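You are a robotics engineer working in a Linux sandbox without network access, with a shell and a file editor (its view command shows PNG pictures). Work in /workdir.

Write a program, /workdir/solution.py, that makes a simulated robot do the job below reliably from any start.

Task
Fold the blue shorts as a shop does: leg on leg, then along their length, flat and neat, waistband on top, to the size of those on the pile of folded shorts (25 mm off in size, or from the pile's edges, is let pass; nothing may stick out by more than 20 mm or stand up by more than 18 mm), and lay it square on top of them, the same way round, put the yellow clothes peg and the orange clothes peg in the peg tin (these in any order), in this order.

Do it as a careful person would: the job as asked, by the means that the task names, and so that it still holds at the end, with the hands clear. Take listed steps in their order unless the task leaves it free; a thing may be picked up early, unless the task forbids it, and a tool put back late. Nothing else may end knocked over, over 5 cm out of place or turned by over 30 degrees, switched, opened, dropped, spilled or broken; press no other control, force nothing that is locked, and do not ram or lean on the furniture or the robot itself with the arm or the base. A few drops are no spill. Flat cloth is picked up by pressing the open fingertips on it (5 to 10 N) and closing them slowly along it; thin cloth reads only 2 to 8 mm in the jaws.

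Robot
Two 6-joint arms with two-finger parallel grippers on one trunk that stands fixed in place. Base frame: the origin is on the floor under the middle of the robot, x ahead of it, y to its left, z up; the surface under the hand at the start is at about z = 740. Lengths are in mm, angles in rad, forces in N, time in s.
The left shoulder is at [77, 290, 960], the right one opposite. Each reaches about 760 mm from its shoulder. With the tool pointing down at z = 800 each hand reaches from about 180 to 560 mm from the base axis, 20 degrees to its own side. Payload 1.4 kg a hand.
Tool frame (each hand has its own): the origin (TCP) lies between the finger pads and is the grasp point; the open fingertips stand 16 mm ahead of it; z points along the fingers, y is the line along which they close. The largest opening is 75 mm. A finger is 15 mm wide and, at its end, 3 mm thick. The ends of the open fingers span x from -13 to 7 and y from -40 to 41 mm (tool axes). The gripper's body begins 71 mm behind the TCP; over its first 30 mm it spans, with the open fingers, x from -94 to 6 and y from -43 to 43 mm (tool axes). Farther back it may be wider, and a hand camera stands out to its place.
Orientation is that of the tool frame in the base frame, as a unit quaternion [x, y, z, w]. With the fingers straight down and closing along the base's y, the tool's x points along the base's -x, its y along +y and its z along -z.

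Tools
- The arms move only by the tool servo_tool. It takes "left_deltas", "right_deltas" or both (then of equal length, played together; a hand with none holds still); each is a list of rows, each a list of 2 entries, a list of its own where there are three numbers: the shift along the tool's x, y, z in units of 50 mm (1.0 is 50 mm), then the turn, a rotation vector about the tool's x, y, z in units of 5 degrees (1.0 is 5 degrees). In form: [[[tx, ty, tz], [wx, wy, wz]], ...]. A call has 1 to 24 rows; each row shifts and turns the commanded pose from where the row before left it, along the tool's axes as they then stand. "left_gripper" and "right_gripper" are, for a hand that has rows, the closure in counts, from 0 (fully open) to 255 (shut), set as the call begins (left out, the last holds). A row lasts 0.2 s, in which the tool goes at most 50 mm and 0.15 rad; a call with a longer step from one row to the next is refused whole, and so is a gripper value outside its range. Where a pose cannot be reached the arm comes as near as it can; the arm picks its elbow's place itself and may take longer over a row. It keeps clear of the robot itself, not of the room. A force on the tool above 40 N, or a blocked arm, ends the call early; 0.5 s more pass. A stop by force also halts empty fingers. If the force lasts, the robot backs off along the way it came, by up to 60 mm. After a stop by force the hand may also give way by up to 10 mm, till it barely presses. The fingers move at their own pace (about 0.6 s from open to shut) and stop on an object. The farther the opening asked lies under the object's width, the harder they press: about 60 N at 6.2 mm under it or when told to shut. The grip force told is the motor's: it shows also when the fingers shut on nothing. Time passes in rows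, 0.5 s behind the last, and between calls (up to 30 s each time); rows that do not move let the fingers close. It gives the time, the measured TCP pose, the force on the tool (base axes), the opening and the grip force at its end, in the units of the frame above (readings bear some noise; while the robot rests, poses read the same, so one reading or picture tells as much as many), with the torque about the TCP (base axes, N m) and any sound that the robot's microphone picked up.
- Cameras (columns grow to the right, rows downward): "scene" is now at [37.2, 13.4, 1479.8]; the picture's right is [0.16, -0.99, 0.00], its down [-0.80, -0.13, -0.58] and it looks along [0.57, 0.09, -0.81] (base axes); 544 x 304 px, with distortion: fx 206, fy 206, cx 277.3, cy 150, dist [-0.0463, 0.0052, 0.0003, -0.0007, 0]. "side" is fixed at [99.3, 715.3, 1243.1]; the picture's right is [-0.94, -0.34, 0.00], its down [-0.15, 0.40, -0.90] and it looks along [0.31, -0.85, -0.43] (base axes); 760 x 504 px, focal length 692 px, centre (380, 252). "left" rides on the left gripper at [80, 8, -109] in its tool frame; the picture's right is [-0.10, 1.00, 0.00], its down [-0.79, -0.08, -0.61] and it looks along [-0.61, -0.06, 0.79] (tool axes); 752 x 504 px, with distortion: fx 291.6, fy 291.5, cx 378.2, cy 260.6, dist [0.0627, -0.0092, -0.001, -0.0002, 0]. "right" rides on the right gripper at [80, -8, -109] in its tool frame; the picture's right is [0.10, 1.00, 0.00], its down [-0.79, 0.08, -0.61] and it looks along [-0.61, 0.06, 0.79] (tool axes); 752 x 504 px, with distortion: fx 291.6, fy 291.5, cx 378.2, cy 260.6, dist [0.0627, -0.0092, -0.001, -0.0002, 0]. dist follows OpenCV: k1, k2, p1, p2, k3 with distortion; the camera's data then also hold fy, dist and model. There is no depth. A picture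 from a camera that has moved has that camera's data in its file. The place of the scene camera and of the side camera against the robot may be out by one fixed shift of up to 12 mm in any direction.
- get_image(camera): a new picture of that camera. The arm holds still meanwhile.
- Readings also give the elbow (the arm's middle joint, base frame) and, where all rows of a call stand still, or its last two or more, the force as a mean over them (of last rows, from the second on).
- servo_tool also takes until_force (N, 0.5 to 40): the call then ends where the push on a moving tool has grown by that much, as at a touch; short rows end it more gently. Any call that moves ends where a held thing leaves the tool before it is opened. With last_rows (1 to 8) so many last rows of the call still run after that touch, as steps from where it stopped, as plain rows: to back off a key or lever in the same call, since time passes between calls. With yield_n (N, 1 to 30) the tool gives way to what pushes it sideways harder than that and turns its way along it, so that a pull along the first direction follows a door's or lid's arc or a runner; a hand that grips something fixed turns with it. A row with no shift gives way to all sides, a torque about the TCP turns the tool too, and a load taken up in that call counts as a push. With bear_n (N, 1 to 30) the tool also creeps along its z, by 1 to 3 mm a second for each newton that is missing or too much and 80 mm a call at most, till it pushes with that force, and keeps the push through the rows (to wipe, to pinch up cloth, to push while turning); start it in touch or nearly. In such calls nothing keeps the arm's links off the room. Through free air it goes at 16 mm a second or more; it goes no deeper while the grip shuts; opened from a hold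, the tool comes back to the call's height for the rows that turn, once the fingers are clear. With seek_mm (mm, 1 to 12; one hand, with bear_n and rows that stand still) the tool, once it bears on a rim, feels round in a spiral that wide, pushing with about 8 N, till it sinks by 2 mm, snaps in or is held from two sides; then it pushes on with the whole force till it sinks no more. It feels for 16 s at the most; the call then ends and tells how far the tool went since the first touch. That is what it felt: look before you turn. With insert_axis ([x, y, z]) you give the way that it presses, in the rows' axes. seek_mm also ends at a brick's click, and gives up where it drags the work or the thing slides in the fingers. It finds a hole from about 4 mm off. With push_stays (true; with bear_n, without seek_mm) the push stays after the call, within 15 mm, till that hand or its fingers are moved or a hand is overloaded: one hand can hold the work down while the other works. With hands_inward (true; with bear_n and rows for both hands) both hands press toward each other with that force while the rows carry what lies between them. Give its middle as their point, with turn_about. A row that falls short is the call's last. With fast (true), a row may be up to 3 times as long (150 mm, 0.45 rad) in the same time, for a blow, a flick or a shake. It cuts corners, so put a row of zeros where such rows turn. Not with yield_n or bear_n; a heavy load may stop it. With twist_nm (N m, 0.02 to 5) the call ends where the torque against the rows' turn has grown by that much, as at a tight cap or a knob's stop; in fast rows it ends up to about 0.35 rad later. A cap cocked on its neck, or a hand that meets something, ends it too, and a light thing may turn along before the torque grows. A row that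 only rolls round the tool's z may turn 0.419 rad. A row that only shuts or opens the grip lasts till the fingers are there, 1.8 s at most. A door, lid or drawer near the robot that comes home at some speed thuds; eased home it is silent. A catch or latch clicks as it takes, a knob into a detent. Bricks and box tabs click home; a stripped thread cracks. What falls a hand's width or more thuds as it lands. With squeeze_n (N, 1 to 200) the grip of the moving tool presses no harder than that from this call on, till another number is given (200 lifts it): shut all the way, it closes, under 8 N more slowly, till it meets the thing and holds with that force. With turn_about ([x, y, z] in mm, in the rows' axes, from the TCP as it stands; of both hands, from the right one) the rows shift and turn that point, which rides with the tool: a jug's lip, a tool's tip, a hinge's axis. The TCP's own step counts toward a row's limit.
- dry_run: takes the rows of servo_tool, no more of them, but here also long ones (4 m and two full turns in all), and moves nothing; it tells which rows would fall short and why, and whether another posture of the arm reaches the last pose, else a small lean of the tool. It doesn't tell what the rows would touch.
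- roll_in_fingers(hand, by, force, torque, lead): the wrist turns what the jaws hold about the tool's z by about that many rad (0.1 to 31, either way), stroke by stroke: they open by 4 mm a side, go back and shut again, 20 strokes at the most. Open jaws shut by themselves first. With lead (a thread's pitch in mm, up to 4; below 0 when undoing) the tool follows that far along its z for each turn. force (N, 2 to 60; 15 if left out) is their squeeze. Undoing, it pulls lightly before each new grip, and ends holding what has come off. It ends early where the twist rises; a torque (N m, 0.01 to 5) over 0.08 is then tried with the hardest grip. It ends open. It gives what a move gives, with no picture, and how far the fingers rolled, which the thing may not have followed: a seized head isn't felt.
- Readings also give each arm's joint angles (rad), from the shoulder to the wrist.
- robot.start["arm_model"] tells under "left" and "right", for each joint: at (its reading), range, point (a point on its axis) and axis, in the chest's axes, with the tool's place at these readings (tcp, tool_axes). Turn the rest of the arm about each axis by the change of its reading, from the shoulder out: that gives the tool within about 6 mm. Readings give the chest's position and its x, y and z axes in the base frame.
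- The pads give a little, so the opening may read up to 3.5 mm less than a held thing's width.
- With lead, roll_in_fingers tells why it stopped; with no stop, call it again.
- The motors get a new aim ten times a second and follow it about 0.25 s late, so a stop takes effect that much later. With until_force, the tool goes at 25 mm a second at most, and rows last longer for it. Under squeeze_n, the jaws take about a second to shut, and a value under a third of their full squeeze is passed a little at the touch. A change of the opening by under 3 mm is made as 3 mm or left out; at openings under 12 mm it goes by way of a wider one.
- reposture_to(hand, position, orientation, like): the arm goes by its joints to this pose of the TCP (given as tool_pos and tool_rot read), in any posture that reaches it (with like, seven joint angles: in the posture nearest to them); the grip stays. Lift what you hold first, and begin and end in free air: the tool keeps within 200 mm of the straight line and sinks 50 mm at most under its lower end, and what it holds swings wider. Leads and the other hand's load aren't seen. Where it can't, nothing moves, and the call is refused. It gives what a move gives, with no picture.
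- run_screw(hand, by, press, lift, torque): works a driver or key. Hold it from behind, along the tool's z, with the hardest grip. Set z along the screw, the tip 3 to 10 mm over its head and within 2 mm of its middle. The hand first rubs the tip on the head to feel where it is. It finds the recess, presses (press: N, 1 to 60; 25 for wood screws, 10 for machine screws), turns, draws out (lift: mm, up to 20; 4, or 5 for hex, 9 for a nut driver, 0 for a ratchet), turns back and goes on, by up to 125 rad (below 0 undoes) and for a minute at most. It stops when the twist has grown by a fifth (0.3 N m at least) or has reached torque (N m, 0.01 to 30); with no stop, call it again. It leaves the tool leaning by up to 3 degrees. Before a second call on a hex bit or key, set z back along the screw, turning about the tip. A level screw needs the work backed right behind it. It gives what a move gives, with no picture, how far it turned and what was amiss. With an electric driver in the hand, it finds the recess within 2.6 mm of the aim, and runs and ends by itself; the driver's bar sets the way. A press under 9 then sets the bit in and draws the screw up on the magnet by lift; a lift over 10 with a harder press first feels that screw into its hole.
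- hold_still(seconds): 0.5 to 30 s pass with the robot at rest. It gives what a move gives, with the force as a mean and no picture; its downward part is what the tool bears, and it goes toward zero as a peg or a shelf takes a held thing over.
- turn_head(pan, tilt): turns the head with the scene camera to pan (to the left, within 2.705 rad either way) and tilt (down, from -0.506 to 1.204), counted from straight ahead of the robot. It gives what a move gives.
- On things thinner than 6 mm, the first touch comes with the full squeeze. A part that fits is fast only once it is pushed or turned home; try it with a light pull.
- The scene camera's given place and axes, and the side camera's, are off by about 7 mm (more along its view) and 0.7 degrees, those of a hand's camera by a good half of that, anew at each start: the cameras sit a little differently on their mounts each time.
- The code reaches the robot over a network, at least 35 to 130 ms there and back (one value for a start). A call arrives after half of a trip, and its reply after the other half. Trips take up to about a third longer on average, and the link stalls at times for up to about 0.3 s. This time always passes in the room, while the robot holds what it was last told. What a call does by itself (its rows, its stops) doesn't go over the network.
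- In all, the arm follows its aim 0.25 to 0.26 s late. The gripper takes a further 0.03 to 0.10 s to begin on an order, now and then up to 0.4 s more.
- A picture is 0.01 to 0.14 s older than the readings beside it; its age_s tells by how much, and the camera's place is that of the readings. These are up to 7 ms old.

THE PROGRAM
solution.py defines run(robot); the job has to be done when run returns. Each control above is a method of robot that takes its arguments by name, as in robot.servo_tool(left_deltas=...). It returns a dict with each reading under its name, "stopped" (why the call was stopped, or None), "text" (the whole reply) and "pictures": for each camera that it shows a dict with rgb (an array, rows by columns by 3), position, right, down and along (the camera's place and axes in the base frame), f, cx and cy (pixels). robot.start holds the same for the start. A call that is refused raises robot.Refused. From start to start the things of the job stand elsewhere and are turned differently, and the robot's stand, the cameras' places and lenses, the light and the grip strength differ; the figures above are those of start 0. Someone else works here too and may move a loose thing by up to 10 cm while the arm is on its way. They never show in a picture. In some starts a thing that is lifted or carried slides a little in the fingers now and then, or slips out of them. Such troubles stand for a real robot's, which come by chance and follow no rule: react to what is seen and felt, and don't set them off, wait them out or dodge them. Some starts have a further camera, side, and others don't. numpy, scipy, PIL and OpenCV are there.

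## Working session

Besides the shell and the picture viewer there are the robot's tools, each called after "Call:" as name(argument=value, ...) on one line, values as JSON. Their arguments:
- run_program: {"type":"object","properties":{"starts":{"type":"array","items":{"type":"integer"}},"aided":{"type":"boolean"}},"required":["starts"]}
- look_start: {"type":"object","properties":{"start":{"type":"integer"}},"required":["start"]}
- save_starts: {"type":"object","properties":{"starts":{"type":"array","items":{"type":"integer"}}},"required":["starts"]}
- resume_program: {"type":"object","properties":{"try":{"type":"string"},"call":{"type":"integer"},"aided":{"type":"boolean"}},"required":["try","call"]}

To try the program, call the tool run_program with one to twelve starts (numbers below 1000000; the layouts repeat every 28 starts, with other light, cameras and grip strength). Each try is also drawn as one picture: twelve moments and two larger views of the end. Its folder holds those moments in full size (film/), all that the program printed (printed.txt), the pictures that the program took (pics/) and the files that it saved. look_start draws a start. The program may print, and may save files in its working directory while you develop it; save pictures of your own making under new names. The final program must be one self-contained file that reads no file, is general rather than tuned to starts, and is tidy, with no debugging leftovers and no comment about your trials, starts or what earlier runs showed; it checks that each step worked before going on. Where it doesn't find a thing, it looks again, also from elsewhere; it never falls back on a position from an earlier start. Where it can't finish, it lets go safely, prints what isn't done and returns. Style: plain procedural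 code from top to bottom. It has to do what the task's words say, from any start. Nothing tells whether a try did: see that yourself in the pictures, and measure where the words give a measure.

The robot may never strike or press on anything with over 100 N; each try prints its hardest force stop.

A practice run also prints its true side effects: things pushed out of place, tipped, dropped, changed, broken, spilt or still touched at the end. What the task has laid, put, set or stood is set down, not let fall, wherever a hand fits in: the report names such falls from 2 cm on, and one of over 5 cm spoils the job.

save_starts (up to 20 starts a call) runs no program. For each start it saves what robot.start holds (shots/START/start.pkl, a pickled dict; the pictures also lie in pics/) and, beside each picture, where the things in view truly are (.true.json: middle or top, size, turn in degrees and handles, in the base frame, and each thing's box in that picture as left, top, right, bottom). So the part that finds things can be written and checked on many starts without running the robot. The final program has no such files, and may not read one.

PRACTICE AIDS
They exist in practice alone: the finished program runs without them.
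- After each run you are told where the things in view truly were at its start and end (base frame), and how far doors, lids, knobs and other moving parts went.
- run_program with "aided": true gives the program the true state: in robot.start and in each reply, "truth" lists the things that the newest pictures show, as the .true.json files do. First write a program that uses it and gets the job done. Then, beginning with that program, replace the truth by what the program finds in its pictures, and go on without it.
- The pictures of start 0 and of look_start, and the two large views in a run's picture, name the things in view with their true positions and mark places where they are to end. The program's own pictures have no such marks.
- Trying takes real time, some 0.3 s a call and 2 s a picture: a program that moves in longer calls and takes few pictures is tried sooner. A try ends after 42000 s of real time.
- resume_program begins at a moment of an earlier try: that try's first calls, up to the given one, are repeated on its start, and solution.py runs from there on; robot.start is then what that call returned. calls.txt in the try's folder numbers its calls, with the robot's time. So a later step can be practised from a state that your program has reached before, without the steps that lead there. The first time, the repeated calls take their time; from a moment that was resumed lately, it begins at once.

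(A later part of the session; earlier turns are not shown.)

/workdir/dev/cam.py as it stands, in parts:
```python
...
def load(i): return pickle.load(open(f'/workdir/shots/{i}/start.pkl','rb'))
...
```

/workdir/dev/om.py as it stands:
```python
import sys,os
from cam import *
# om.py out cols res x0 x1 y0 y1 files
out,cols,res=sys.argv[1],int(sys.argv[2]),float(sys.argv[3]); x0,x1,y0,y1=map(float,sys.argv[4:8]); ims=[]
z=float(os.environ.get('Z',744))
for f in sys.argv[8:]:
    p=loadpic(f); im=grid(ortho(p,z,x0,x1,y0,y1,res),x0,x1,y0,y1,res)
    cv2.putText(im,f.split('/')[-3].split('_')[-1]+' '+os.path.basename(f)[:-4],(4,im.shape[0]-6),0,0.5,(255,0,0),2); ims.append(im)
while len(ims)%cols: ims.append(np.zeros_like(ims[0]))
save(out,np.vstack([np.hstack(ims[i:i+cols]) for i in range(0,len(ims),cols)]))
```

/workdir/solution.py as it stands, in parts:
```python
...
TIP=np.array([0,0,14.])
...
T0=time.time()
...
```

View /workdir/view/m.png

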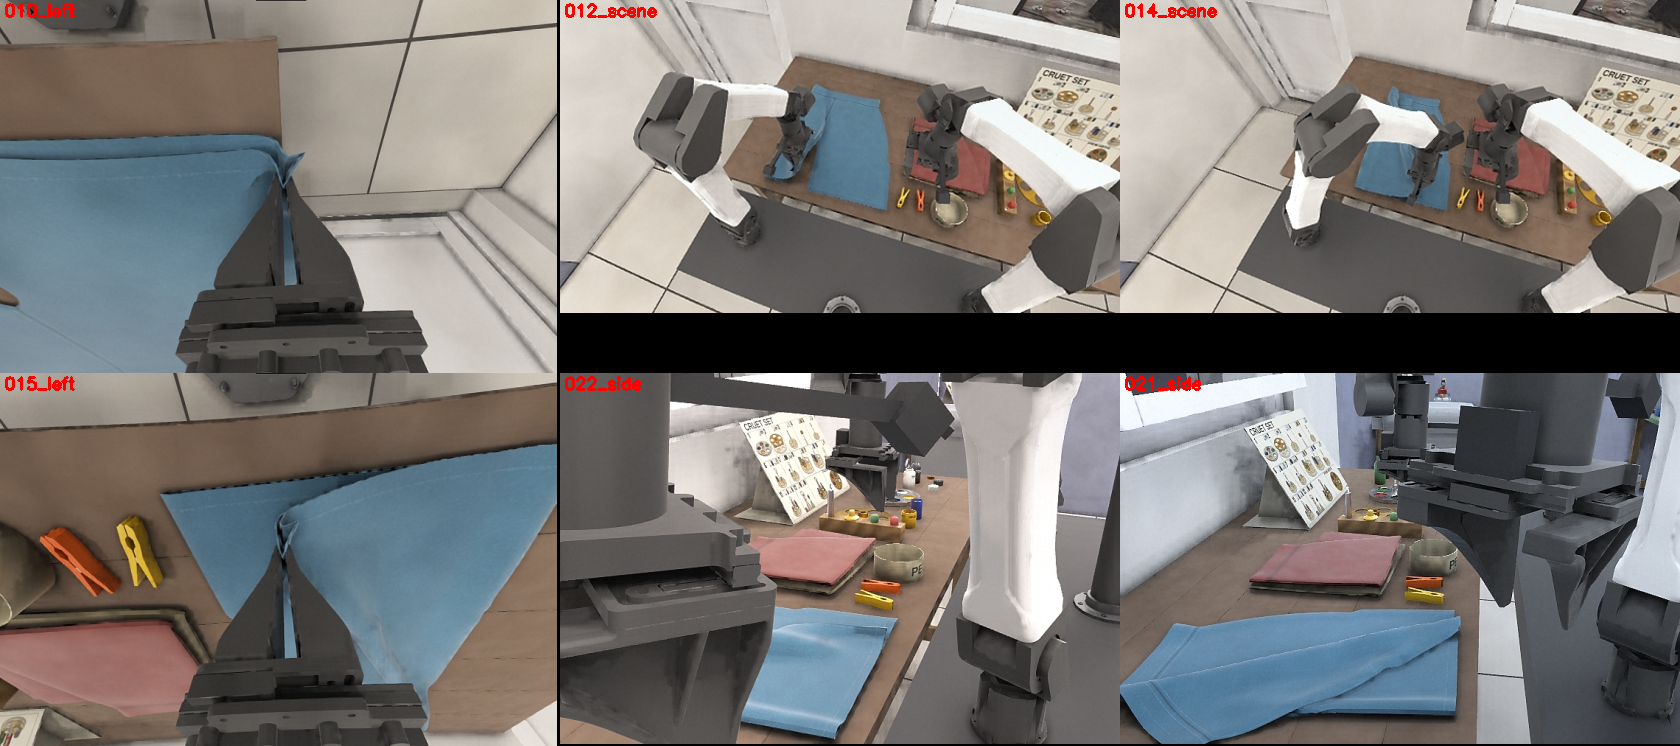

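```bash
cd /workdir/dev; python3 - <<'E'
from cam import *
s=load(14)
p=s['pictures']['side']
def back(p,u,v,z):
    d=p['right']*(u-p['cx'])/p['f']+p['down']*(v-p['cy'])/p['f']+p['along']
    return (p['position']+d*(z-p['position'][2])/d[2]).round()
for z in (880,893,900): print(z,back(p,497,135,z),back(p,672,445,z),back(p,572,153,z))
print('table edge',back(p,430,121,740),back(p,540,503,740))
E
cat > lib1.py <<'E'
import time, pickle
import numpy as np, cv2
from scipy.spatial.transform import Rotation as Rot, Slerp
np.set_printoptions(precision=1,suppress=True,linewidth=200)
HANDS=('left','right'); L,RR=HANDS
def print(*a):
    with open('log.txt','a') as f: f.write(' '.join(str(x) for x in a)+'\n')
def pose(yaw=0,tilt=0,side=0):
    return (Rot.from_euler('z',yaw,degrees=True)*Rot.from_euler('y',180-tilt,degrees=True)*Rot.from_euler('x',side,degrees=True)).as_matrix()
S={}; TIP=np.array([0,0,14.]); T0=time.time()
def note(r):
    if 'left_tool_pos' in r: S['r']=r
    return r
def meas(h):
    R=Rot.from_quat(S['r'][h+'_tool_rot']).as_matrix()
    return np.array(S['r'][h+'_tool_pos'],float)+R@TIP,R
def tip(h): return meas(h)[0]
def ctip(h): return S['cmd'][h][0].copy()
def crot(h): return S['cmd'][h][1]
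def init(robot):
    S['robot']=robot; note(robot.start); S['cmd']={h:meas(h) for h in HANDS}
def rows_for(start,path):
    p,R=start; p=p-R@TIP; rows=[]
    for p2,R2 in path:
        p2=p2-R2@TIP
        rows.append([(R.T@(p2-p)/50).tolist(),(np.degrees(Rot.from_matrix(R.T@R2).as_rotvec())/5).tolist()])
        p,R=p2,R2
    return rows
def line(a,b,n):
    sl=Slerp([0,1],Rot.from_matrix([a[1],b[1]]))
    return [(a[0]+(b[0]-a[0])*k/n,sl(k/n).as_matrix()) for k in range(1,n+1)]
def steps(a,b,step,turn):
    d=max(np.linalg.norm(b[0]-a[0]),np.linalg.norm(b[0]-b[1]@TIP-a[0]+a[1]@TIP))
    return max(int(np.ceil(d/step-1e-6)),int(np.ceil(Rot.from_matrix(a[1].T@b[1]).magnitude()/turn-1e-6)),1)
def through(paths,step=30,turn=0.12,grip=None,tries=3,**kw):
    cur={h:S['cmd'][h] for h in paths}; out={h:[] for h in paths}
    for k in range(len(next(iter(paths.values())))):
        G={h:(np.array(paths[h][k][0],float),cur[h][1] if paths[h][k][1] is None else paths[h][k][1]) for h in paths}
        n=max(steps(cur[h],G[h],step,turn) for h in G)
        for h in G: out[h]+=line(cur[h],G[h],n); cur[h]=G[h]
    n=len(next(iter(out.values())))
    for a in range(0,n,24):
        args=dict(kw)
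        for h in out:
            args[h+'_deltas']=rows_for(S['cmd'][h],out[h][a:a+24]); S['cmd'][h]=out[h][a:a+24][-1]
            if grip and h in grip: args[h+'_gripper']=int(np.clip(round(255*(1-grip[h]/75)),0,255))
        r=note(S['robot'].servo_tool(**args))
        for k in r:
            if 'short' in k: print('   !!',k,r[k])
        if 'short' in r['text'] and not any('short' in k for k in r): print('   !!',[l for l in r['text'].split('\n') if 'short' in l and 'shorts' not in l])
        if r['stopped']:
            print('   STOP',r['stopped'])
            for h in out: S['cmd'][h]=meas(h)
            if 'left the tool' in r['stopped'] and tries:
                row=a+int(r['stopped'].split('row ')[1].split()[0])-1
                return through({h:out[h][min(row,n-1):] for h in out},step=max(step,45),turn=0.145,grip=grip,tries=tries-1,**kw)
            break
    return r
def go(goals,**kw): return through({h:[g] for h,g in goals.items()},**kw)
def still(hands,n=1,**kw): return through({h:[S['cmd'][h]]*n for h in hands},**kw)
def pic(c):
    r=S['robot'].get_image(camera=c); S['last']=r
    return r['pictures'][c]
def shorts():
    for t in S['last'].get('truth',[]):
        if t['name']=='blue shorts': return t
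def tr():
    t=shorts()
    if t: print('   truth top',t['top_z'],'corners',[[int(x) for x in c] for c in t['own_corners']],'neck',[int(x) for x in t['neck']])
def look(): pic('scene'); tr()
FS=[206.0,275.3,234.6,234.4,217.4,264.3,219.7,264.6,253.7,211.5,227.0,212.6]
def variant(robot):
    return int(np.argmin([abs(robot.start['pictures']['scene']['f']-x) for x in FS]))
def st(tag,hands=(L,)):
    r=S['r']; out=f"{tag} t={r['time_s']}"
    for h in hands: out+=f" | {h[0]} {tip(h).round().astype(int)} d={(tip(h)-ctip(h)).round().astype(int)} Fz={r[h+'_wrist_force'][2]} w={r[h+'_grip_width']}"
    print(out)
def press(spots,width=75,depth=15,z=742,lift=50):
    P={h:np.array([s[0][0],s[0][1],z],float) for h,s in spots.items()}
    go({h:(P[h]+[0,0,lift],spots[h][1]) for h in P},step=45,turn=0.145,grip={h:width for h in P})
    go({h:(P[h]+[0,0,10],None) for h in P})
    G={}
    for h in P:
        off=P[h]-tip(h); off[2]=-depth; G[h]=(P[h]+off,None)
    go(G,step=15); st('press',list(P))
def shift(d,step=20,**kw):
    go({h:(ctip(h)+np.array(v,float),None) for h,v in d.items()},step=step,**kw)
PARK={'left':([170,560,1000],pose(60,10)),'right':([170,-520,1000],pose(-60,10))}
def park(hands=HANDS,up=70):
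    through({h:([(ctip(h)+[0,0,up],None)] if up else [])+[([300,PARK[h][0][1]*0.6,980],pose(0,10)),PARK[h]] for h in hands},step=48,turn=0.145)
E
cat > e4.py <<'E'
def probe(robot):
    go({L:([400,150,850],pose(-30,0)),RR:([300,-450,1000],pose(-30,0))},step=45,turn=0.145)
    for z in (745,800,900,950):
      for y in (300,0,-120):
        out=[]
        for yaw,tilt in ((0,0),(0,-20),(0,20),(-45,0),(-45,20),(-90,0),(-90,20),(45,0)):
            R=pose(yaw,tilt); xs=np.arange(400,160,-10)
            r=robot.dry_run(left_deltas=rows_for(S['cmd'][L],[(np.array([x,y,z],float),R) for x in xs]))
            t=r['text']
            out.append(((yaw,tilt),t[t.find('short:')+6:][:110] if 'would fall short' in t else 'ok'))
        print(z,y,out)
def run(robot):
    init(robot); v=variant(robot); print('variant',v)
    x0,y0=265,260
    if v==11: return probe(robot)
    robot.turn_head(pan=0.3,tilt=1.05)
    B,H=[(0,35),(0,70),(80,35),(80,70),(160,35),(160,70),(240,35),(240,70),(160,110),(-40,50),(120,20)][v]
    du,dv=12,12; V=317-dv
    press({L:((x0+du,y0+V),pose(45,0))},width=30)
    for g in (14,0): still([L],grip={L:g})
    st('close'); pic(L)
    pts=[]
    for s in np.linspace(0,1,17)[1:]:
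        h=H*min(1,np.sqrt(s/0.15),np.sqrt((1.02-s)/0.12))
        pts.append(([x0+du+B*np.sin(np.pi*s)**0.8,y0+V*(1-2*s),745+h],pose(45-100*s**0.8,15*s)))
    for k in (0,6,11):
        through({L:pts[k:{0:6,6:11,11:16}[k]]},step=25); st('arc'); look()
    pic(L); still([L],grip={L:35}); pic(L)
    shift({L:(-5,-15,40)})
    park([L]); look(); pic('side')
E
cat lib1.py e4.py > ../solution.py
```

```text
880 [ 172. -355.  880.] [176. 456. 880.] [  74. -237.  880.]
893 [ 180. -298.  893.] [184. 473. 893.] [  87. -186.  893.]
900 [ 185. -268.  900.] [188. 482. 900.] [  94. -159.  900.]
table edge [  246. -1130.   740.] [222. 353. 740.]
```

Call:
run_program(starts=[0,28,56,84,112,140,168,196,224,252,280,308], aided=true)

```text
start 0: the program ran to its end; ended at 26 s after 21 calls; force stops 0; side effects: none; picture: runs/007_start0/film.png
truly, at the start (base frame, mm): blue shorts middle [503.0, 260.0, 743.0], its own corners (two of the hem, then the upper outer ends) [[265.0, -57.0, 746.0], [265.0, 577.0, 746.0], [745.0, 458.0, 747.0], [744.0, 65.0, 750.0]], the middle of its top edge [745.0, 260.0, 743.0], 100% lying open; yellow clothes peg middle [325.0, -98.0, 748.0], turned -11.0 degrees; peg tin top [324.0, -249.0, 744.0], turned -90.0 degrees; orange clothes peg middle [333.0, -160.0, 748.0], turned 8.0 degrees; peg tin middle [324.0, -249.0, 765.0], turned -90.0 degrees; folded red shorts middle [547.0, -245.0, 764.0], turned -89.0 degrees; folded beige shorts middle [540.0, -239.0, 748.0], turned -91.0 degrees; red stopper middle [393.0, -445.0, 785.0], turned -90.0 degrees; green stopper middle [445.0, -445.0, 785.0], turned -90.0 degrees; mustard lid middle [506.0, -445.0, 774.0], turned -90.0 degrees; cruet post middle [565.0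, -445.0, 806.0], turned -90.0 degrees; mustard pot middle [385.0, -555.0, 762.0], turned -90.0 degrees
truly, at the end (base frame, mm): blue shorts middle [500.0, 262.0, 742.0], its own corners (two of the hem, then the upper outer ends) [[266.0, -58.0, 744.0], [266.0, 571.0, 740.0], [739.0, 464.0, 745.0], [742.0, 69.0, 749.0]], the middle of its top edge [741.0, 265.0, 742.0], 100% lying open; yellow clothes peg middle [325.0, -98.0, 748.0], turned -11.0 degrees; peg tin top [324.0, -249.0, 744.0], turned -90.0 degrees; orange clothes peg middle [333.0, -160.0, 748.0], turned 8.0 degrees; peg tin middle [324.0, -249.0, 765.0], turned -90.0 degrees; folded red shorts middle [547.0, -245.0, 764.0], turned -89.0 degrees; folded beige shorts middle [540.0, -239.0, 748.0], turned -91.0 degrees; red stopper middle [393.0, -445.0, 785.0], turned -90.0 degrees; green stopper middle [445.0, -445.0, 785.0], turned -90.0 degrees; mustard lid middle [506.0, -445.0, 774.0], turned -90.0 degrees; cruet post middle [565.0, -445.0, 806.0], turned -90.0 degrees; mustard pot middle [385.0, -555.0, 762.0], turned -90.0 degrees

start 28: the program ran to its end; ended at 23 s after 20 calls; force stops 0; side effects: none; picture: runs/007_start28/film.png
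truly, at the start (base frame, mm): blue shorts middle [503.0, 260.0, 743.0], its own corners (two of the hem, then the upper outer ends) [[265.0, -57.0, 746.0], [265.0, 577.0, 746.0], [745.0, 458.0, 747.0], [744.0, 65.0, 750.0]], the middle of its top edge [745.0, 260.0, 743.0], 100% lying open; yellow clothes peg middle [325.0, -98.0, 748.0], turned -11.0 degrees; peg tin top [324.0, -249.0, 744.0], turned -90.0 degrees; orange clothes peg middle [333.0, -160.0, 748.0], turned 8.0 degrees; peg tin middle [324.0, -249.0, 765.0], turned -90.0 degrees; folded red shorts middle [547.0, -245.0, 764.0], turned -89.0 degrees; folded beige shorts middle [540.0, -239.0, 748.0], turned -91.0 degrees; red stopper middle [393.0, -445.0, 785.0], turned -90.0 degrees; green stopper middle [445.0, -445.0, 785.0], turned -90.0 degrees; mustard lid middle [506.0, -445.0, 774.0], turned -90.0 degrees; cruet post middle [565.0, -445.0, 806.0], turned -90.0 degrees
truly, at the end (base frame, mm): blue shorts middle [500.0, 262.0, 742.0], its own corners (two of the hem, then the upper outer ends) [[266.0, -58.0, 744.0], [265.0, 570.0, 742.0], [740.0, 463.0, 745.0], [742.0, 69.0, 749.0]], the middle of its top edge [741.0, 264.0, 742.0], 100% lying open; yellow clothes peg middle [325.0, -98.0, 748.0], turned -11.0 degrees; peg tin top [324.0, -249.0, 744.0], turned -90.0 degrees; orange clothes peg middle [333.0, -160.0, 748.0], turned 8.0 degrees; peg tin middle [324.0, -249.0, 765.0], turned -90.0 degrees; folded red shorts middle [547.0, -245.0, 764.0], turned -89.0 degrees; folded beige shorts middle [540.0, -239.0, 748.0], turned -91.0 degrees; red stopper middle [393.0, -445.0, 785.0], turned -90.0 degrees; green stopper middle [445.0, -445.0, 785.0], turned -90.0 degrees; mustard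 lid middle [506.0, -445.0, 774.0], turned -90.0 degrees; cruet post middle [565.0, -445.0, 806.0], turned -90.0 degrees

start 56: the program ran to its end; ended at 22 s after 21 calls; force stops 0; side effects: none; picture: runs/007_start56/film.png
truly, at the start (base frame, mm): blue shorts middle [503.0, 260.0, 743.0], its own corners (two of the hem, then the upper outer ends) [[265.0, -57.0, 746.0], [265.0, 577.0, 746.0], [745.0, 458.0, 747.0], [744.0, 65.0, 750.0]], the middle of its top edge [745.0, 260.0, 743.0], 100% lying open; yellow clothes peg middle [325.0, -98.0, 748.0], turned -11.0 degrees; peg tin top [324.0, -249.0, 744.0], turned -90.0 degrees; orange clothes peg middle [333.0, -160.0, 748.0], turned 8.0 degrees; peg tin middle [324.0, -249.0, 765.0], turned -90.0 degrees; folded red shorts middle [547.0, -245.0, 764.0], turned -89.0 degrees; folded beige shorts middle [540.0, -239.0, 748.0], turned -91.0 degrees; red stopper middle [393.0, -445.0, 785.0], turned -90.0 degrees; green stopper middle [445.0, -445.0, 785.0], turned -90.0 degrees; mustard lid middle [506.0, -445.0, 774.0], turned -90.0 degrees; cruet post middle [565.0, -445.0, 806.0], turned -90.0 degrees
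truly, at the end (base frame, mm): blue shorts middle [499.0, 264.0, 742.0], its own corners (two of the hem, then the upper outer ends) [[267.0, -58.0, 744.0], [267.0, 567.0, 741.0], [738.0, 465.0, 745.0], [741.0, 71.0, 749.0]], the middle of its top edge [740.0, 266.0, 742.0], 100% lying open; yellow clothes peg middle [325.0, -98.0, 748.0], turned -11.0 degrees; peg tin top [324.0, -249.0, 744.0], turned -90.0 degrees; orange clothes peg middle [333.0, -160.0, 748.0], turned 8.0 degrees; peg tin middle [324.0, -249.0, 765.0], turned -90.0 degrees; folded red shorts middle [547.0, -245.0, 764.0], turned -89.0 degrees; folded beige shorts middle [540.0, -239.0, 748.0], turned -91.0 degrees; red stopper middle [393.0, -445.0, 785.0], turned -90.0 degrees; green stopper middle [445.0, -445.0, 785.0], turned -90.0 degrees; mustard lid middle [506.0, -445.0, 774.0], turned -90.0 degrees; cruet post middle [565.0, -445.0, 806.0], turned -90.0 degrees

start 84: the program ran to its end; ended at 26 s after 20 calls; force stops 0; side effects: none; picture: runs/007_start84/film.png
truly, at the start (base frame, mm): blue shorts middle [503.0, 260.0, 743.0], its own corners (two of the hem, then the upper outer ends) [[265.0, -57.0, 746.0], [265.0, 577.0, 746.0], [745.0, 458.0, 747.0], [744.0, 65.0, 750.0]], the middle of its top edge [745.0, 260.0, 743.0], 100% lying open; yellow clothes peg middle [325.0, -98.0, 748.0], turned -11.0 degrees; peg tin top [324.0, -249.0, 744.0], turned -90.0 degrees; orange clothes peg middle [333.0, -160.0, 748.0], turned 8.0 degrees; peg tin middle [324.0, -249.0, 765.0], turned -90.0 degrees; folded red shorts middle [547.0, -245.0, 764.0], turned -89.0 degrees; folded beige shorts middle [540.0, -239.0, 748.0], turned -91.0 degrees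; red stopper middle [393.0, -445.0, 785.0], turned -90.0 degrees; green stopper middle [445.0, -445.0, 785.0], turned -90.0 degrees; mustard lid middle [506.0, -445.0, 774.0], turned -90.0 degrees; cruet post middle [565.0, -445.0, 806.0], turned -90.0 degrees; mustard pot middle [385.0, -555.0, 762.0], turned -90.0 degrees
truly, at the end (base frame, mm): blue shorts middle [490.0, 120.0, 745.0], its own corners (two of the hem, then the upper outer ends) [[263.0, -64.0, 742.0], [265.0, -32.0, 764.0], [723.0, 68.0, 757.0], [739.0, 69.0, 748.0]], the middle of its top edge [727.0, 255.0, 757.0], 53% lying open; yellow clothes peg middle [325.0, -98.0, 748.0], turned -11.0 degrees; peg tin top [324.0, -249.0, 744.0], turned -90.0 degrees; orange clothes peg middle [333.0, -160.0, 748.0], turned 8.0 degrees; peg tin middle [324.0, -249.0, 765.0], turned -90.0 degrees; folded red shorts middle [547.0, -245.0, 764.0], turned -89.0 degrees; folded beige shorts middle [540.0, -239.0, 748.0], turned -91.0 degrees; red stopper middle [393.0, -445.0, 785.0], turned -90.0 degrees; green stopper middle [445.0, -445.0, 785.0], turned -90.0 degrees; mustard lid middle [506.0, -445.0, 774.0], turned -90.0 degrees; cruet post middle [565.0, -445.0, 806.0], turned -90.0 degrees; mustard pot middle [385.0, -555.0, 762.0], turned -90.0 degrees

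start 112: the program ran to its end; ended at 21 s after 21 calls; force stops 0; side effects: none; picture: runs/007_start112/film.png
truly, at the start (base frame, mm): blue shorts middle [503.0, 260.0, 743.0], its own corners (two of the hem, then the upper outer ends) [[265.0, -57.0, 746.0], [265.0, 577.0, 746.0], [745.0, 458.0, 747.0], [744.0, 65.0, 750.0]], the middle of its top edge [745.0, 260.0, 743.0], 100% lying open; yellow clothes peg middle [325.0, -98.0, 748.0], turned -11.0 degrees; peg tin top [324.0, -249.0, 744.0], turned -90.0 degrees; orange clothes peg middle [333.0, -160.0, 748.0], turned 8.0 degrees; peg tin middle [324.0, -249.0, 765.0], turned -90.0 degrees; folded red shorts middle [547.0, -245.0, 764.0], turned -89.0 degrees; folded beige shorts middle [540.0, -239.0, 748.0], turned -91.0 degrees; red stopper middle [393.0, -445.0, 785.0], turned -90.0 degrees; green stopper middle [445.0, -445.0, 785.0], turned -90.0 degrees; mustard lid middle [506.0, -445.0, 774.0], turned -90.0 degrees; cruet post middle [565.0, -445.0, 806.0], turned -90.0 degrees
truly, at the end (base frame, mm): blue shorts middle [501.0, 262.0, 743.0], its own corners (two of the hem, then the upper outer ends) [[266.0, -58.0, 744.0], [343.0, 456.0, 771.0], [739.0, 464.0, 745.0], [742.0, 70.0, 749.0]], the middle of its top edge [740.0, 265.0, 742.0], 99% lying open; yellow clothes peg middle [325.0, -98.0, 748.0], turned -11.0 degrees; peg tin top [324.0, -249.0, 744.0], turned -90.0 degrees; orange clothes peg middle [333.0, -160.0, 748.0], turned 8.0 degrees; peg tin middle [324.0, -249.0, 765.0], turned -90.0 degrees; folded red shorts middle [547.0, -245.0, 764.0], turned -89.0 degrees; folded beige shorts middle [540.0, -239.0, 748.0], turned -91.0 degrees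; red stopper middle [393.0, -445.0, 785.0], turned -90.0 degrees; green stopper middle [445.0, -445.0, 785.0], turned -90.0 degrees; mustard lid middle [506.0, -445.0, 774.0], turned -90.0 degrees; cruet post middle [565.0, -445.0, 806.0], turned -90.0 degrees

start 140: the program ran to its end; ended at 29 s after 20 calls; force stops 0; side effects: none; picture: runs/007_start140/film.png
truly, at the start (base frame, mm): blue shorts middle [503.0, 260.0, 743.0], its own corners (two of the hem, then the upper outer ends) [[265.0, -57.0, 746.0], [265.0, 577.0, 746.0], [745.0, 458.0, 747.0], [744.0, 65.0, 750.0]], the middle of its top edge [745.0, 260.0, 743.0], 100% lying open; yellow clothes peg middle [325.0, -98.0, 748.0], turned -11.0 degrees; peg tin top [324.0, -249.0, 744.0], turned -90.0 degrees; orange clothes peg middle [333.0, -160.0, 748.0], turned 8.0 degrees; peg tin middle [324.0, -249.0, 765.0], turned -90.0 degrees; folded red shorts middle [547.0, -245.0, 764.0], turned -89.0 degrees; folded beige shorts middle [540.0, -239.0, 748.0], turned -91.0 degrees; red stopper middle [393.0, -445.0, 785.0], turned -90.0 degrees; green stopper middle [445.0, -445.0, 785.0], turned -90.0 degrees; mustard lid middle [506.0, -445.0, 774.0], turned -90.0 degrees; cruet post middle [565.0, -445.0, 806.0], turned -90.0 degrees
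truly, at the end (base frame, mm): blue shorts middle [510.0, 164.0, 745.0], its own corners (two of the hem, then the upper outer ends) [[266.0, -58.0, 744.0], [330.0, 22.0, 758.0], [765.0, 203.0, 747.0], [743.0, 66.0, 749.0]], the middle of its top edge [743.0, 262.0, 742.0], 62% lying open; yellow clothes peg middle [325.0, -98.0, 748.0], turned -11.0 degrees; peg tin top [324.0, -249.0, 744.0], turned -90.0 degrees; orange clothes peg middle [333.0, -160.0, 748.0], turned 8.0 degrees; peg tin middle [324.0, -249.0, 765.0], turned -90.0 degrees; folded red shorts middle [547.0, -245.0, 764.0], turned -89.0 degrees; folded beige shorts middle [540.0, -239.0, 748.0], turned -91.0 degrees; red stopper middle [393.0, -445.0, 785.0], turned -90.0 degrees; green stopper middle [445.0, -445.0, 785.0], turned -90.0 degrees; mustard lid middle [506.0, -445.0, 774.0], turned -90.0 degrees; cruet post middle [565.0, -445.0, 806.0], turned -90.0 degrees

start 168: the program ran to its end; ended at 27 s after 21 calls; force stops 0; side effects: none; picture: runs/007_start168/film.png
truly, at the start (base frame, mm): blue shorts middle [503.0, 260.0, 743.0], its own corners (two of the hem, then the upper outer ends) [[265.0, -57.0, 746.0], [265.0, 577.0, 746.0], [745.0, 458.0, 747.0], [744.0, 65.0, 750.0]], the middle of its top edge [745.0, 260.0, 743.0], 100% lying open; yellow clothes peg middle [325.0, -98.0, 748.0], turned -11.0 degrees; peg tin top [324.0, -249.0, 744.0], turned -90.0 degrees; orange clothes peg middle [333.0, -160.0, 748.0], turned 8.0 degrees; peg tin middle [324.0, -249.0, 765.0], turned -90.0 degrees; folded red shorts middle [547.0, -245.0, 764.0], turned -89.0 degrees; folded beige shorts middle [540.0, -239.0, 748.0], turned -91.0 degrees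; red stopper middle [393.0, -445.0, 785.0], turned -90.0 degrees; green stopper middle [445.0, -445.0, 785.0], turned -90.0 degrees; mustard lid middle [506.0, -445.0, 774.0], turned -90.0 degrees; cruet post middle [565.0, -445.0, 806.0], turned -90.0 degrees; mustard pot middle [385.0, -555.0, 762.0], turned -90.0 degrees
truly, at the end (base frame, mm): blue shorts middle [501.0, 262.0, 742.0], its own corners (two of the hem, then the upper outer ends) [[266.0, -58.0, 744.0], [273.0, 573.0, 740.0], [741.0, 462.0, 745.0], [742.0, 68.0, 749.0]], the middle of its top edge [742.0, 263.0, 742.0], 100% lying open; yellow clothes peg middle [325.0, -98.0, 748.0], turned -11.0 degrees; peg tin top [324.0, -249.0, 744.0], turned -90.0 degrees; orange clothes peg middle [333.0, -160.0, 748.0], turned 8.0 degrees; peg tin middle [324.0, -249.0, 765.0], turned -90.0 degrees; folded red shorts middle [547.0, -245.0, 764.0], turned -89.0 degrees; folded beige shorts middle [540.0, -239.0, 748.0], turned -91.0 degrees; red stopper middle [393.0, -445.0, 785.0], turned -90.0 degrees; green stopper middle [445.0, -445.0, 785.0], turned -90.0 degrees; mustard lid middle [506.0, -445.0, 774.0], turned -90.0 degrees; cruet post middle [565.0, -445.0, 806.0], turned -90.0 degrees; mustard pot middle [385.0, -555.0, 762.0], turned -90.0 degrees

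start 196: the program ran to its end; ended at 20 s after 20 calls; force stops 0; side effects: none; picture: runs/007_start196/film.png
truly, at the start (base frame, mm): blue shorts middle [503.0, 260.0, 743.0], its own corners (two of the hem, then the upper outer ends) [[265.0, -57.0, 746.0], [265.0, 577.0, 746.0], [745.0, 458.0, 747.0], [744.0, 65.0, 750.0]], the middle of its top edge [745.0, 260.0, 743.0], 100% lying open; yellow clothes peg middle [325.0, -98.0, 748.0], turned -11.0 degrees; peg tin top [324.0, -249.0, 744.0], turned -90.0 degrees; orange clothes peg middle [333.0, -159.0, 748.0], turned 8.0 degrees; peg tin middle [324.0, -249.0, 765.0], turned -90.0 degrees; folded red shorts middle [547.0, -245.0, 764.0], turned -89.0 degrees; folded beige shorts middle [540.0, -239.0, 748.0], turned -91.0 degrees; red stopper middle [393.0, -445.0, 785.0], turned -90.0 degrees; green stopper middle [445.0, -445.0, 785.0], turned -90.0 degrees; mustard lid middle [506.0, -445.0, 774.0], turned -90.0 degrees
truly, at the end (base frame, mm): blue shorts middle [516.0, 178.0, 745.0], its own corners (two of the hem, then the upper outer ends) [[266.0, -58.0, 744.0], [374.0, 35.0, 757.0], [772.0, 280.0, 746.0], [743.0, 68.0, 749.0]], the middle of its top edge [741.0, 264.0, 742.0], 65% lying open; yellow clothes peg middle [325.0, -98.0, 748.0], turned -11.0 degrees; peg tin top [324.0, -249.0, 744.0], turned -90.0 degrees; orange clothes peg middle [333.0, -159.0, 748.0], turned 8.0 degrees; peg tin middle [324.0, -249.0, 765.0], turned -90.0 degrees; folded beige shorts middle [540.0, -239.0, 748.0], turned -91.0 degrees; folded red shorts middle [547.0, -245.0, 764.0], turned -89.0 degrees; red stopper middle [393.0, -445.0, 785.0], turned -90.0 degrees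; green stopper middle [445.0, -445.0, 785.0], turned -90.0 degrees; mustard lid middle [506.0, -445.0, 774.0], turned -90.0 degrees

start 224: the program ran to its end; ended at 20 s after 20 calls; force stops 0; side effects: none; picture: runs/007_start224/film.png
truly, at the start (base frame, mm): blue shorts middle [503.0, 260.0, 743.0], its own corners (two of the hem, then the upper outer ends) [[265.0, -57.0, 746.0], [265.0, 577.0, 746.0], [745.0, 458.0, 747.0], [744.0, 65.0, 750.0]], the middle of its top edge [745.0, 260.0, 743.0], 100% lying open; yellow clothes peg middle [325.0, -98.0, 748.0], turned -11.0 degrees; peg tin top [324.0, -249.0, 744.0], turned -90.0 degrees; orange clothes peg middle [333.0, -160.0, 748.0], turned 8.0 degrees; peg tin middle [324.0, -249.0, 765.0], turned -90.0 degrees; folded red shorts middle [547.0, -245.0, 764.0], turned -89.0 degrees; folded beige shorts middle [540.0, -239.0, 748.0], turned -91.0 degrees; red stopper middle [393.0, -445.0, 785.0], turned -90.0 degrees; green stopper middle [445.0, -445.0, 785.0], turned -90.0 degrees; mustard lid middle [506.0, -445.0, 774.0], turned -90.0 degrees
truly, at the end (base frame, mm): blue shorts middle [500.0, 263.0, 742.0], its own corners (two of the hem, then the upper outer ends) [[266.0, -58.0, 744.0], [268.0, 570.0, 741.0], [739.0, 464.0, 745.0], [742.0, 70.0, 749.0]], the middle of its top edge [740.0, 265.0, 742.0], 100% lying open; yellow clothes peg middle [325.0, -98.0, 748.0], turned -11.0 degrees; peg tin top [324.0, -249.0, 744.0], turned -90.0 degrees; orange clothes peg middle [333.0, -160.0, 748.0], turned 8.0 degrees; peg tin middle [324.0, -249.0, 765.0], turned -90.0 degrees; folded red shorts middle [547.0, -245.0, 764.0], turned -89.0 degrees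; folded beige shorts middle [540.0, -239.0, 748.0], turned -91.0 degrees; red stopper middle [393.0, -445.0, 785.0], turned -90.0 degrees; green stopper middle [445.0, -445.0, 785.0], turned -90.0 degrees; mustard lid middle [506.0, -445.0, 774.0], turned -90.0 degrees

start 252: the program ran to its end; ended at 25 s after 20 calls; force stops 0; side effects: none; picture: runs/007_start252/film.png
truly, at the start (base frame, mm): blue shorts middle [503.0, 260.0, 743.0], its own corners (two of the hem, then the upper outer ends) [[265.0, -57.0, 746.0], [265.0, 577.0, 746.0], [745.0, 458.0, 747.0], [744.0, 65.0, 750.0]], the middle of its top edge [745.0, 260.0, 743.0], 100% lying open; yellow clothes peg middle [325.0, -98.0, 748.0], turned -11.0 degrees; peg tin top [324.0, -249.0, 744.0], turned -90.0 degrees; orange clothes peg middle [333.0, -160.0, 748.0], turned 8.0 degrees; peg tin middle [324.0, -249.0, 765.0], turned -90.0 degrees; folded red shorts middle [547.0, -245.0, 764.0], turned -89.0 degrees; folded beige shorts middle [540.0, -239.0, 748.0], turned -91.0 degrees; red stopper middle [393.0, -445.0, 785.0], turned -90.0 degrees; green stopper middle [445.0, -445.0, 785.0], turned -90.0 degrees; mustard lid middle [506.0, -445.0, 774.0], turned -90.0 degrees
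truly, at the end (base frame, mm): blue shorts middle [469.0, 162.0, 749.0], its own corners (two of the hem, then the upper outer ends) [[267.0, -59.0, 742.0], [259.0, 30.0, 761.0], [642.0, 286.0, 747.0], [738.0, 90.0, 749.0]], the middle of its top edge [691.0, 280.0, 743.0], 58% lying open; yellow clothes peg middle [325.0, -98.0, 748.0], turned -11.0 degrees; peg tin top [324.0, -249.0, 744.0], turned -90.0 degrees; orange clothes peg middle [333.0, -160.0, 748.0], turned 8.0 degrees; peg tin middle [324.0, -249.0, 765.0], turned -90.0 degrees; folded red shorts middle [547.0, -245.0, 764.0], turned -89.0 degrees; folded beige shorts middle [540.0, -239.0, 748.0], turned -91.0 degrees; red stopper middle [393.0, -445.0, 785.0], turned -90.0 degrees; green stopper middle [445.0, -445.0, 785.0], turned -90.0 degrees; mustard lid middle [506.0, -445.0, 774.0], turned -90.0 degrees

start 280: the program ran to its end; ended at 20 s after 21 calls; force stops 0; side effects: none; picture: runs/007_start280/film.png
truly, at the start (base frame, mm): blue shorts middle [503.0, 260.0, 743.0], its own corners (two of the hem, then the upper outer ends) [[265.0, -57.0, 746.0], [265.0, 577.0, 746.0], [745.0, 458.0, 747.0], [744.0, 65.0, 750.0]], the middle of its top edge [745.0, 260.0, 743.0], 100% lying open; yellow clothes peg middle [325.0, -98.0, 748.0], turned -11.0 degrees; peg tin top [324.0, -249.0, 744.0], turned -90.0 degrees; orange clothes peg middle [333.0, -160.0, 748.0], turned 8.0 degrees; peg tin middle [324.0, -249.0, 765.0], turned -90.0 degrees; folded red shorts middle [547.0, -245.0, 764.0], turned -89.0 degrees; folded beige shorts middle [540.0, -239.0, 748.0], turned -91.0 degrees; red stopper middle [393.0, -445.0, 785.0], turned -90.0 degrees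; green stopper middle [445.0, -445.0, 785.0], turned -90.0 degrees; mustard lid middle [506.0, -445.0, 774.0], turned -90.0 degrees; cruet post middle [565.0, -445.0, 806.0], turned -90.0 degrees
truly, at the end (base frame, mm): blue shorts middle [501.0, 261.0, 743.0], its own corners (two of the hem, then the upper outer ends) [[267.0, -58.0, 744.0], [364.0, 420.0, 762.0], [738.0, 464.0, 745.0], [741.0, 71.0, 749.0]], the middle of its top edge [739.0, 266.0, 742.0], 98% lying open; yellow clothes peg middle [325.0, -98.0, 748.0], turned -11.0 degrees; peg tin top [324.0, -249.0, 744.0], turned -90.0 degrees; orange clothes peg middle [333.0, -160.0, 748.0], turned 8.0 degrees; peg tin middle [324.0, -249.0, 765.0], turned -90.0 degrees; folded red shorts middle [547.0, -245.0, 764.0], turned -89.0 degrees; folded beige shorts middle [540.0, -239.0, 748.0], turned -91.0 degrees; red stopper middle [393.0, -445.0, 785.0], turned -90.0 degrees; green stopper middle [445.0, -445.0, 785.0], turned -90.0 degrees; mustard lid middle [506.0, -445.0, 774.0], turned -90.0 degrees; cruet post middle [565.0, -445.0, 806.0], turned -90.0 degrees

start 308: the program ran to its end; ended at 7 s after 97 calls; force stops 0; side effects: none; picture: runs/007_start308/film.png
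truly, at the start (base frame, mm): blue shorts middle [503.0, 260.0, 743.0], its own corners (two of the hem, then the upper outer ends) [[265.0, -57.0, 746.0], [265.0, 577.0, 746.0], [745.0, 458.0, 747.0], [744.0, 65.0, 750.0]], the middle of its top edge [745.0, 260.0, 743.0], 100% lying open; yellow clothes peg middle [325.0, -98.0, 748.0], turned -11.0 degrees; peg tin top [324.0, -249.0, 744.0], turned -90.0 degrees; orange clothes peg middle [333.0, -160.0, 748.0], turned 8.0 degrees; peg tin middle [324.0, -249.0, 765.0], turned -90.0 degrees; folded red shorts middle [547.0, -245.0, 764.0], turned -89.0 degrees; folded beige shorts middle [540.0, -239.0, 748.0], turned -91.0 degrees; red stopper middle [393.0, -445.0, 785.0], turned -90.0 degrees; green stopper middle [445.0, -445.0, 785.0], turned -90.0 degrees; mustard lid middle [506.0, -445.0, 774.0], turned -90.0 degrees
truly, at the end (base frame, mm): blue shorts middle [503.0, 260.0, 743.0], its own corners (two of the hem, then the upper outer ends) [[265.0, -57.0, 746.0], [265.0, 577.0, 746.0], [745.0, 458.0, 747.0], [744.0, 65.0, 750.0]], the middle of its top edge [745.0, 260.0, 743.0], 100% lying open; yellow clothes peg middle [325.0, -98.0, 748.0], turned -11.0 degrees; peg tin top [324.0, -249.0, 744.0], turned -90.0 degrees; orange clothes peg middle [333.0, -160.0, 748.0], turned 8.0 degrees; red stopper middle [393.0, -445.0, 785.0], turned -90.0 degrees; green stopper middle [445.0, -445.0, 785.0], turned -90.0 degrees; mustard pot middle [385.0, -555.0, 762.0], turned -90.0 degrees; mustard lid middle [506.0, -445.0, 774.0], turned -90.0 degrees; blue liner middle [385.0, -635.0, 767.0], turned -90.0 degrees; peg tin middle [324.0, -249.0, 765.0], turned -90.0 degrees; cruet post middle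 [565.0, -445.0, 806.0], turned -90.0 degrees; gallery plate middle [525.0, -582.0, 748.0], turned -90.0 degrees; folded red shorts middle [547.0, -245.0, 764.0], turned -89.0 degrees; folded beige shorts middle [540.0, -239.0, 748.0], turned -91.0 degrees
```

```bash
cd /workdir/runs; for s in 0 28 56 84 112 140 168 196 224 252 280; do d=$(ls -d *_start$s | tail -1); echo $d $(grep -E '^close|!!|STOP' $d/log.txt | cut -c1-200); done; python3 ../dev/om.py m 6 1.8 200 800 -100 450 $(for s in 0 28 56 84 112 140 168 196 224 252 280; do ls $(ls -d *_start$s | tail -1)/pics/*_scene.png | tail -1; done); d=$(ls -d *_start308 | tail -1); head -2 $d/log.txt | cut -c1-1200
```

```text
007_start0 close t=8.6 | l [281 566 744] d=[ 4 4 17] Fz=9.9 w=0.0 STOP stopped in row 7 (left hand): the held thing left the tool; the commanded pose is now the measured one
007_start28 close t=8.4 | l [282 566 744] d=[ 3 3 17] Fz=9.1 w=0.0 !! ['left hand out of reach, approached as far as the arm can: row 6 (row 6: the arm would meet the other arm; short by 16.0 mm and 0.035 rad)'] !! ['left hand out of reach, approached as far as the arm can: row 1 (row 1: the arm would meet the other arm; short by 9.0 mm and 0.0 rad)']
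007_start56 close t=8.9 | l [280 566 744] d=[ 5 4 17] Fz=9.9 w=0.0 STOP stopped in row 7 (left hand): the held thing left the tool; the commanded pose is now the measured one !! ['left hand out of reach, approached as far as the arm can: row 9 (row 9: the arm would meet the other arm; short by 7.0 mm and 0.017 rad)'] !! ['left hand out of reach, approached as far as the arm can: row 1 (row 1: the arm would meet the other arm; short by 14.0 mm and 0.0 rad)'] !! ['left hand out of reach, approached as far as the arm can: row 1 (row 1: the arm would meet the other arm; short by 35.0 mm and 0.0 rad)']
007_start84 close t=9.0 | l [280 566 744] d=[ 3 3 17] Fz=9.8 w=2.2 !! ['left hand out of reach, approached as far as the arm can: row 3 (row 3: the arm would meet the other arm; short by 7.0 mm and 0.0 rad)']
007_start112 close t=8.4 | l [281 566 744] d=[ 5 2 17] Fz=10.1 w=0.0 STOP stopped in row 7 (left hand): the held thing left the tool; the commanded pose is now the measured one !! ['left hand out of reach, approached as far as the arm can: row 6 (row 6: the arm would meet the other arm; short by 4.0 mm and 0.0 rad)'] !! ['left hand out of reach, approached as far as the arm can: row 1 (row 1: the arm would meet the other arm; short by 14.0 mm and 0.0 rad)'] !! ['left hand out of reach, approached as far as the arm can: row 1 (row 1: the arm would meet the other arm; short by 36.0 mm and 0.0 rad)']
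007_start140 close t=13.9 | l [283 565 744] d=[ 4 2 17] Fz=10.1 w=5.1 !! ['left hand out of reach, approached as far as the arm can: row 7 (row 7: the arm would meet the other arm; short by 8.0 mm and 0.017 rad)'] !! ['left hand out of reach, approached as far as the arm can: row 1 (row 1: the arm would meet the other arm; short by 15.0 mm and 0.0 rad)']
007_start168 close t=8.7 | l [282 567 744] d=[ 3 4 17] Fz=9.9 w=0.0 STOP stopped in row 6 (left hand): the held thing left the tool; the commanded pose is now the measured one
007_start196 close t=7.9 | l [281 566 744] d=[ 3 4 17] Fz=10.3 w=1.9 !! ['left hand out of reach, approached as far as the arm can: row 8 (row 8: the arm would meet the other arm; short by 12.0 mm and 0.017 rad)'] !! ['left hand out of reach, approached as far as the arm can: row 1 (row 1: the arm would meet the other arm; short by 14.0 mm and 0.0 rad)'] !! ['left hand out of reach, approached as far as the arm can: row 1 (row 1: the arm would meet the other arm; short by 4.0 mm and 0.0 rad)']
007_start224 close t=8.7 | l [282 566 744] d=[ 4 2 17] Fz=9.5 w=0.0 !! ['left hand out of reach, approached as far as the arm can: row 6 (row 6: the arm would meet the other arm; short by 4.0 mm and 0.0 rad)'] !! ['left hand out of reach, approached as far as the arm can: row 1 (row 1: the arm would meet the other arm; short by 35.0 mm and 0.0 rad)']
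007_start252 close t=12.8 | l [280 565 744] d=[ 3 4 17] Fz=8.9 w=3.0 !! ['left hand out of reach, approached as far as the arm can: row 7 (row 7: the arm would meet the other arm; short by 18.0 mm and 0.052 rad)'] !! ['left hand out of reach, approached as far as the arm can: row 1 (row 1: the arm would meet the other arm; short by 14.0 mm and 0.0 rad)'] !! ['left hand out of reach, approached as far as the arm can: row 1 (row 1: the arm would meet the other arm; short by 35.0 mm and 0.0 rad)']
007_start280 close t=8.2 | l [281 566 744] d=[ 6 3 17] Fz=9.0 w=0.0 STOP stopped in row 11 (left hand): the held thing left the tool; the commanded pose is now the measured one !! ['left hand out of reach, approached as far as the arm can: row 7 (row 7: the arm would meet the other arm; short by 4.0 mm and 0.0 rad)'] !! ['left hand out of reach, approached as far as the arm can: row 1 (row 1: the arm would meet the other arm; short by 13.0 mm and 0.0 rad)'] !! ['left hand out of reach, approached as far as the arm can: row 1 (row 1: the arm would meet the other arm; short by 35.0 mm and 0.0 rad)']
variant 11
745 300 [((0, 0), " row 21, 22, 23, 24 (row 21: the arm would meet the robot's body; short by 6.0 mm and 0.0 rad; no clear postur"), ((0, -20), 'ok'), ((0, 20), " row 11, 12, 13, 14, 15, 16, 17, 18, 19, 20, 21, 22, 23, 24 (row 11: the arm would meet the robot's body; shor"), ((-45, 0), " row 20, 21, 22, 23, 24 (row 20: the arm would meet the robot's body; short by 5.0 mm and 0.0 rad; no clear po"), ((-45, 20), " row 15, 16, 17, 18, 19, 20, 21, 22, 23, 24 (row 15: the arm would meet the robot's body; short by 6.0 mm and "), ((-90, 0), " row 19, 20, 21, 22, 23, 24 (row 19: the arm would meet the robot's body; short by 8.0 mm and 0.0 rad; no clea"), ((-90, 20), " row 19, 20, 21,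 22, 23, 24 (row 19: the arm would meet the robot's body; short by 7.0 mm and 0.0 rad; no clea"), ((45, 0), " row 21, 22, 23, 24 (row 21: the arm would meet the robot's body; short by 12.0 mm and 0.0 rad; no clear postu")]
```

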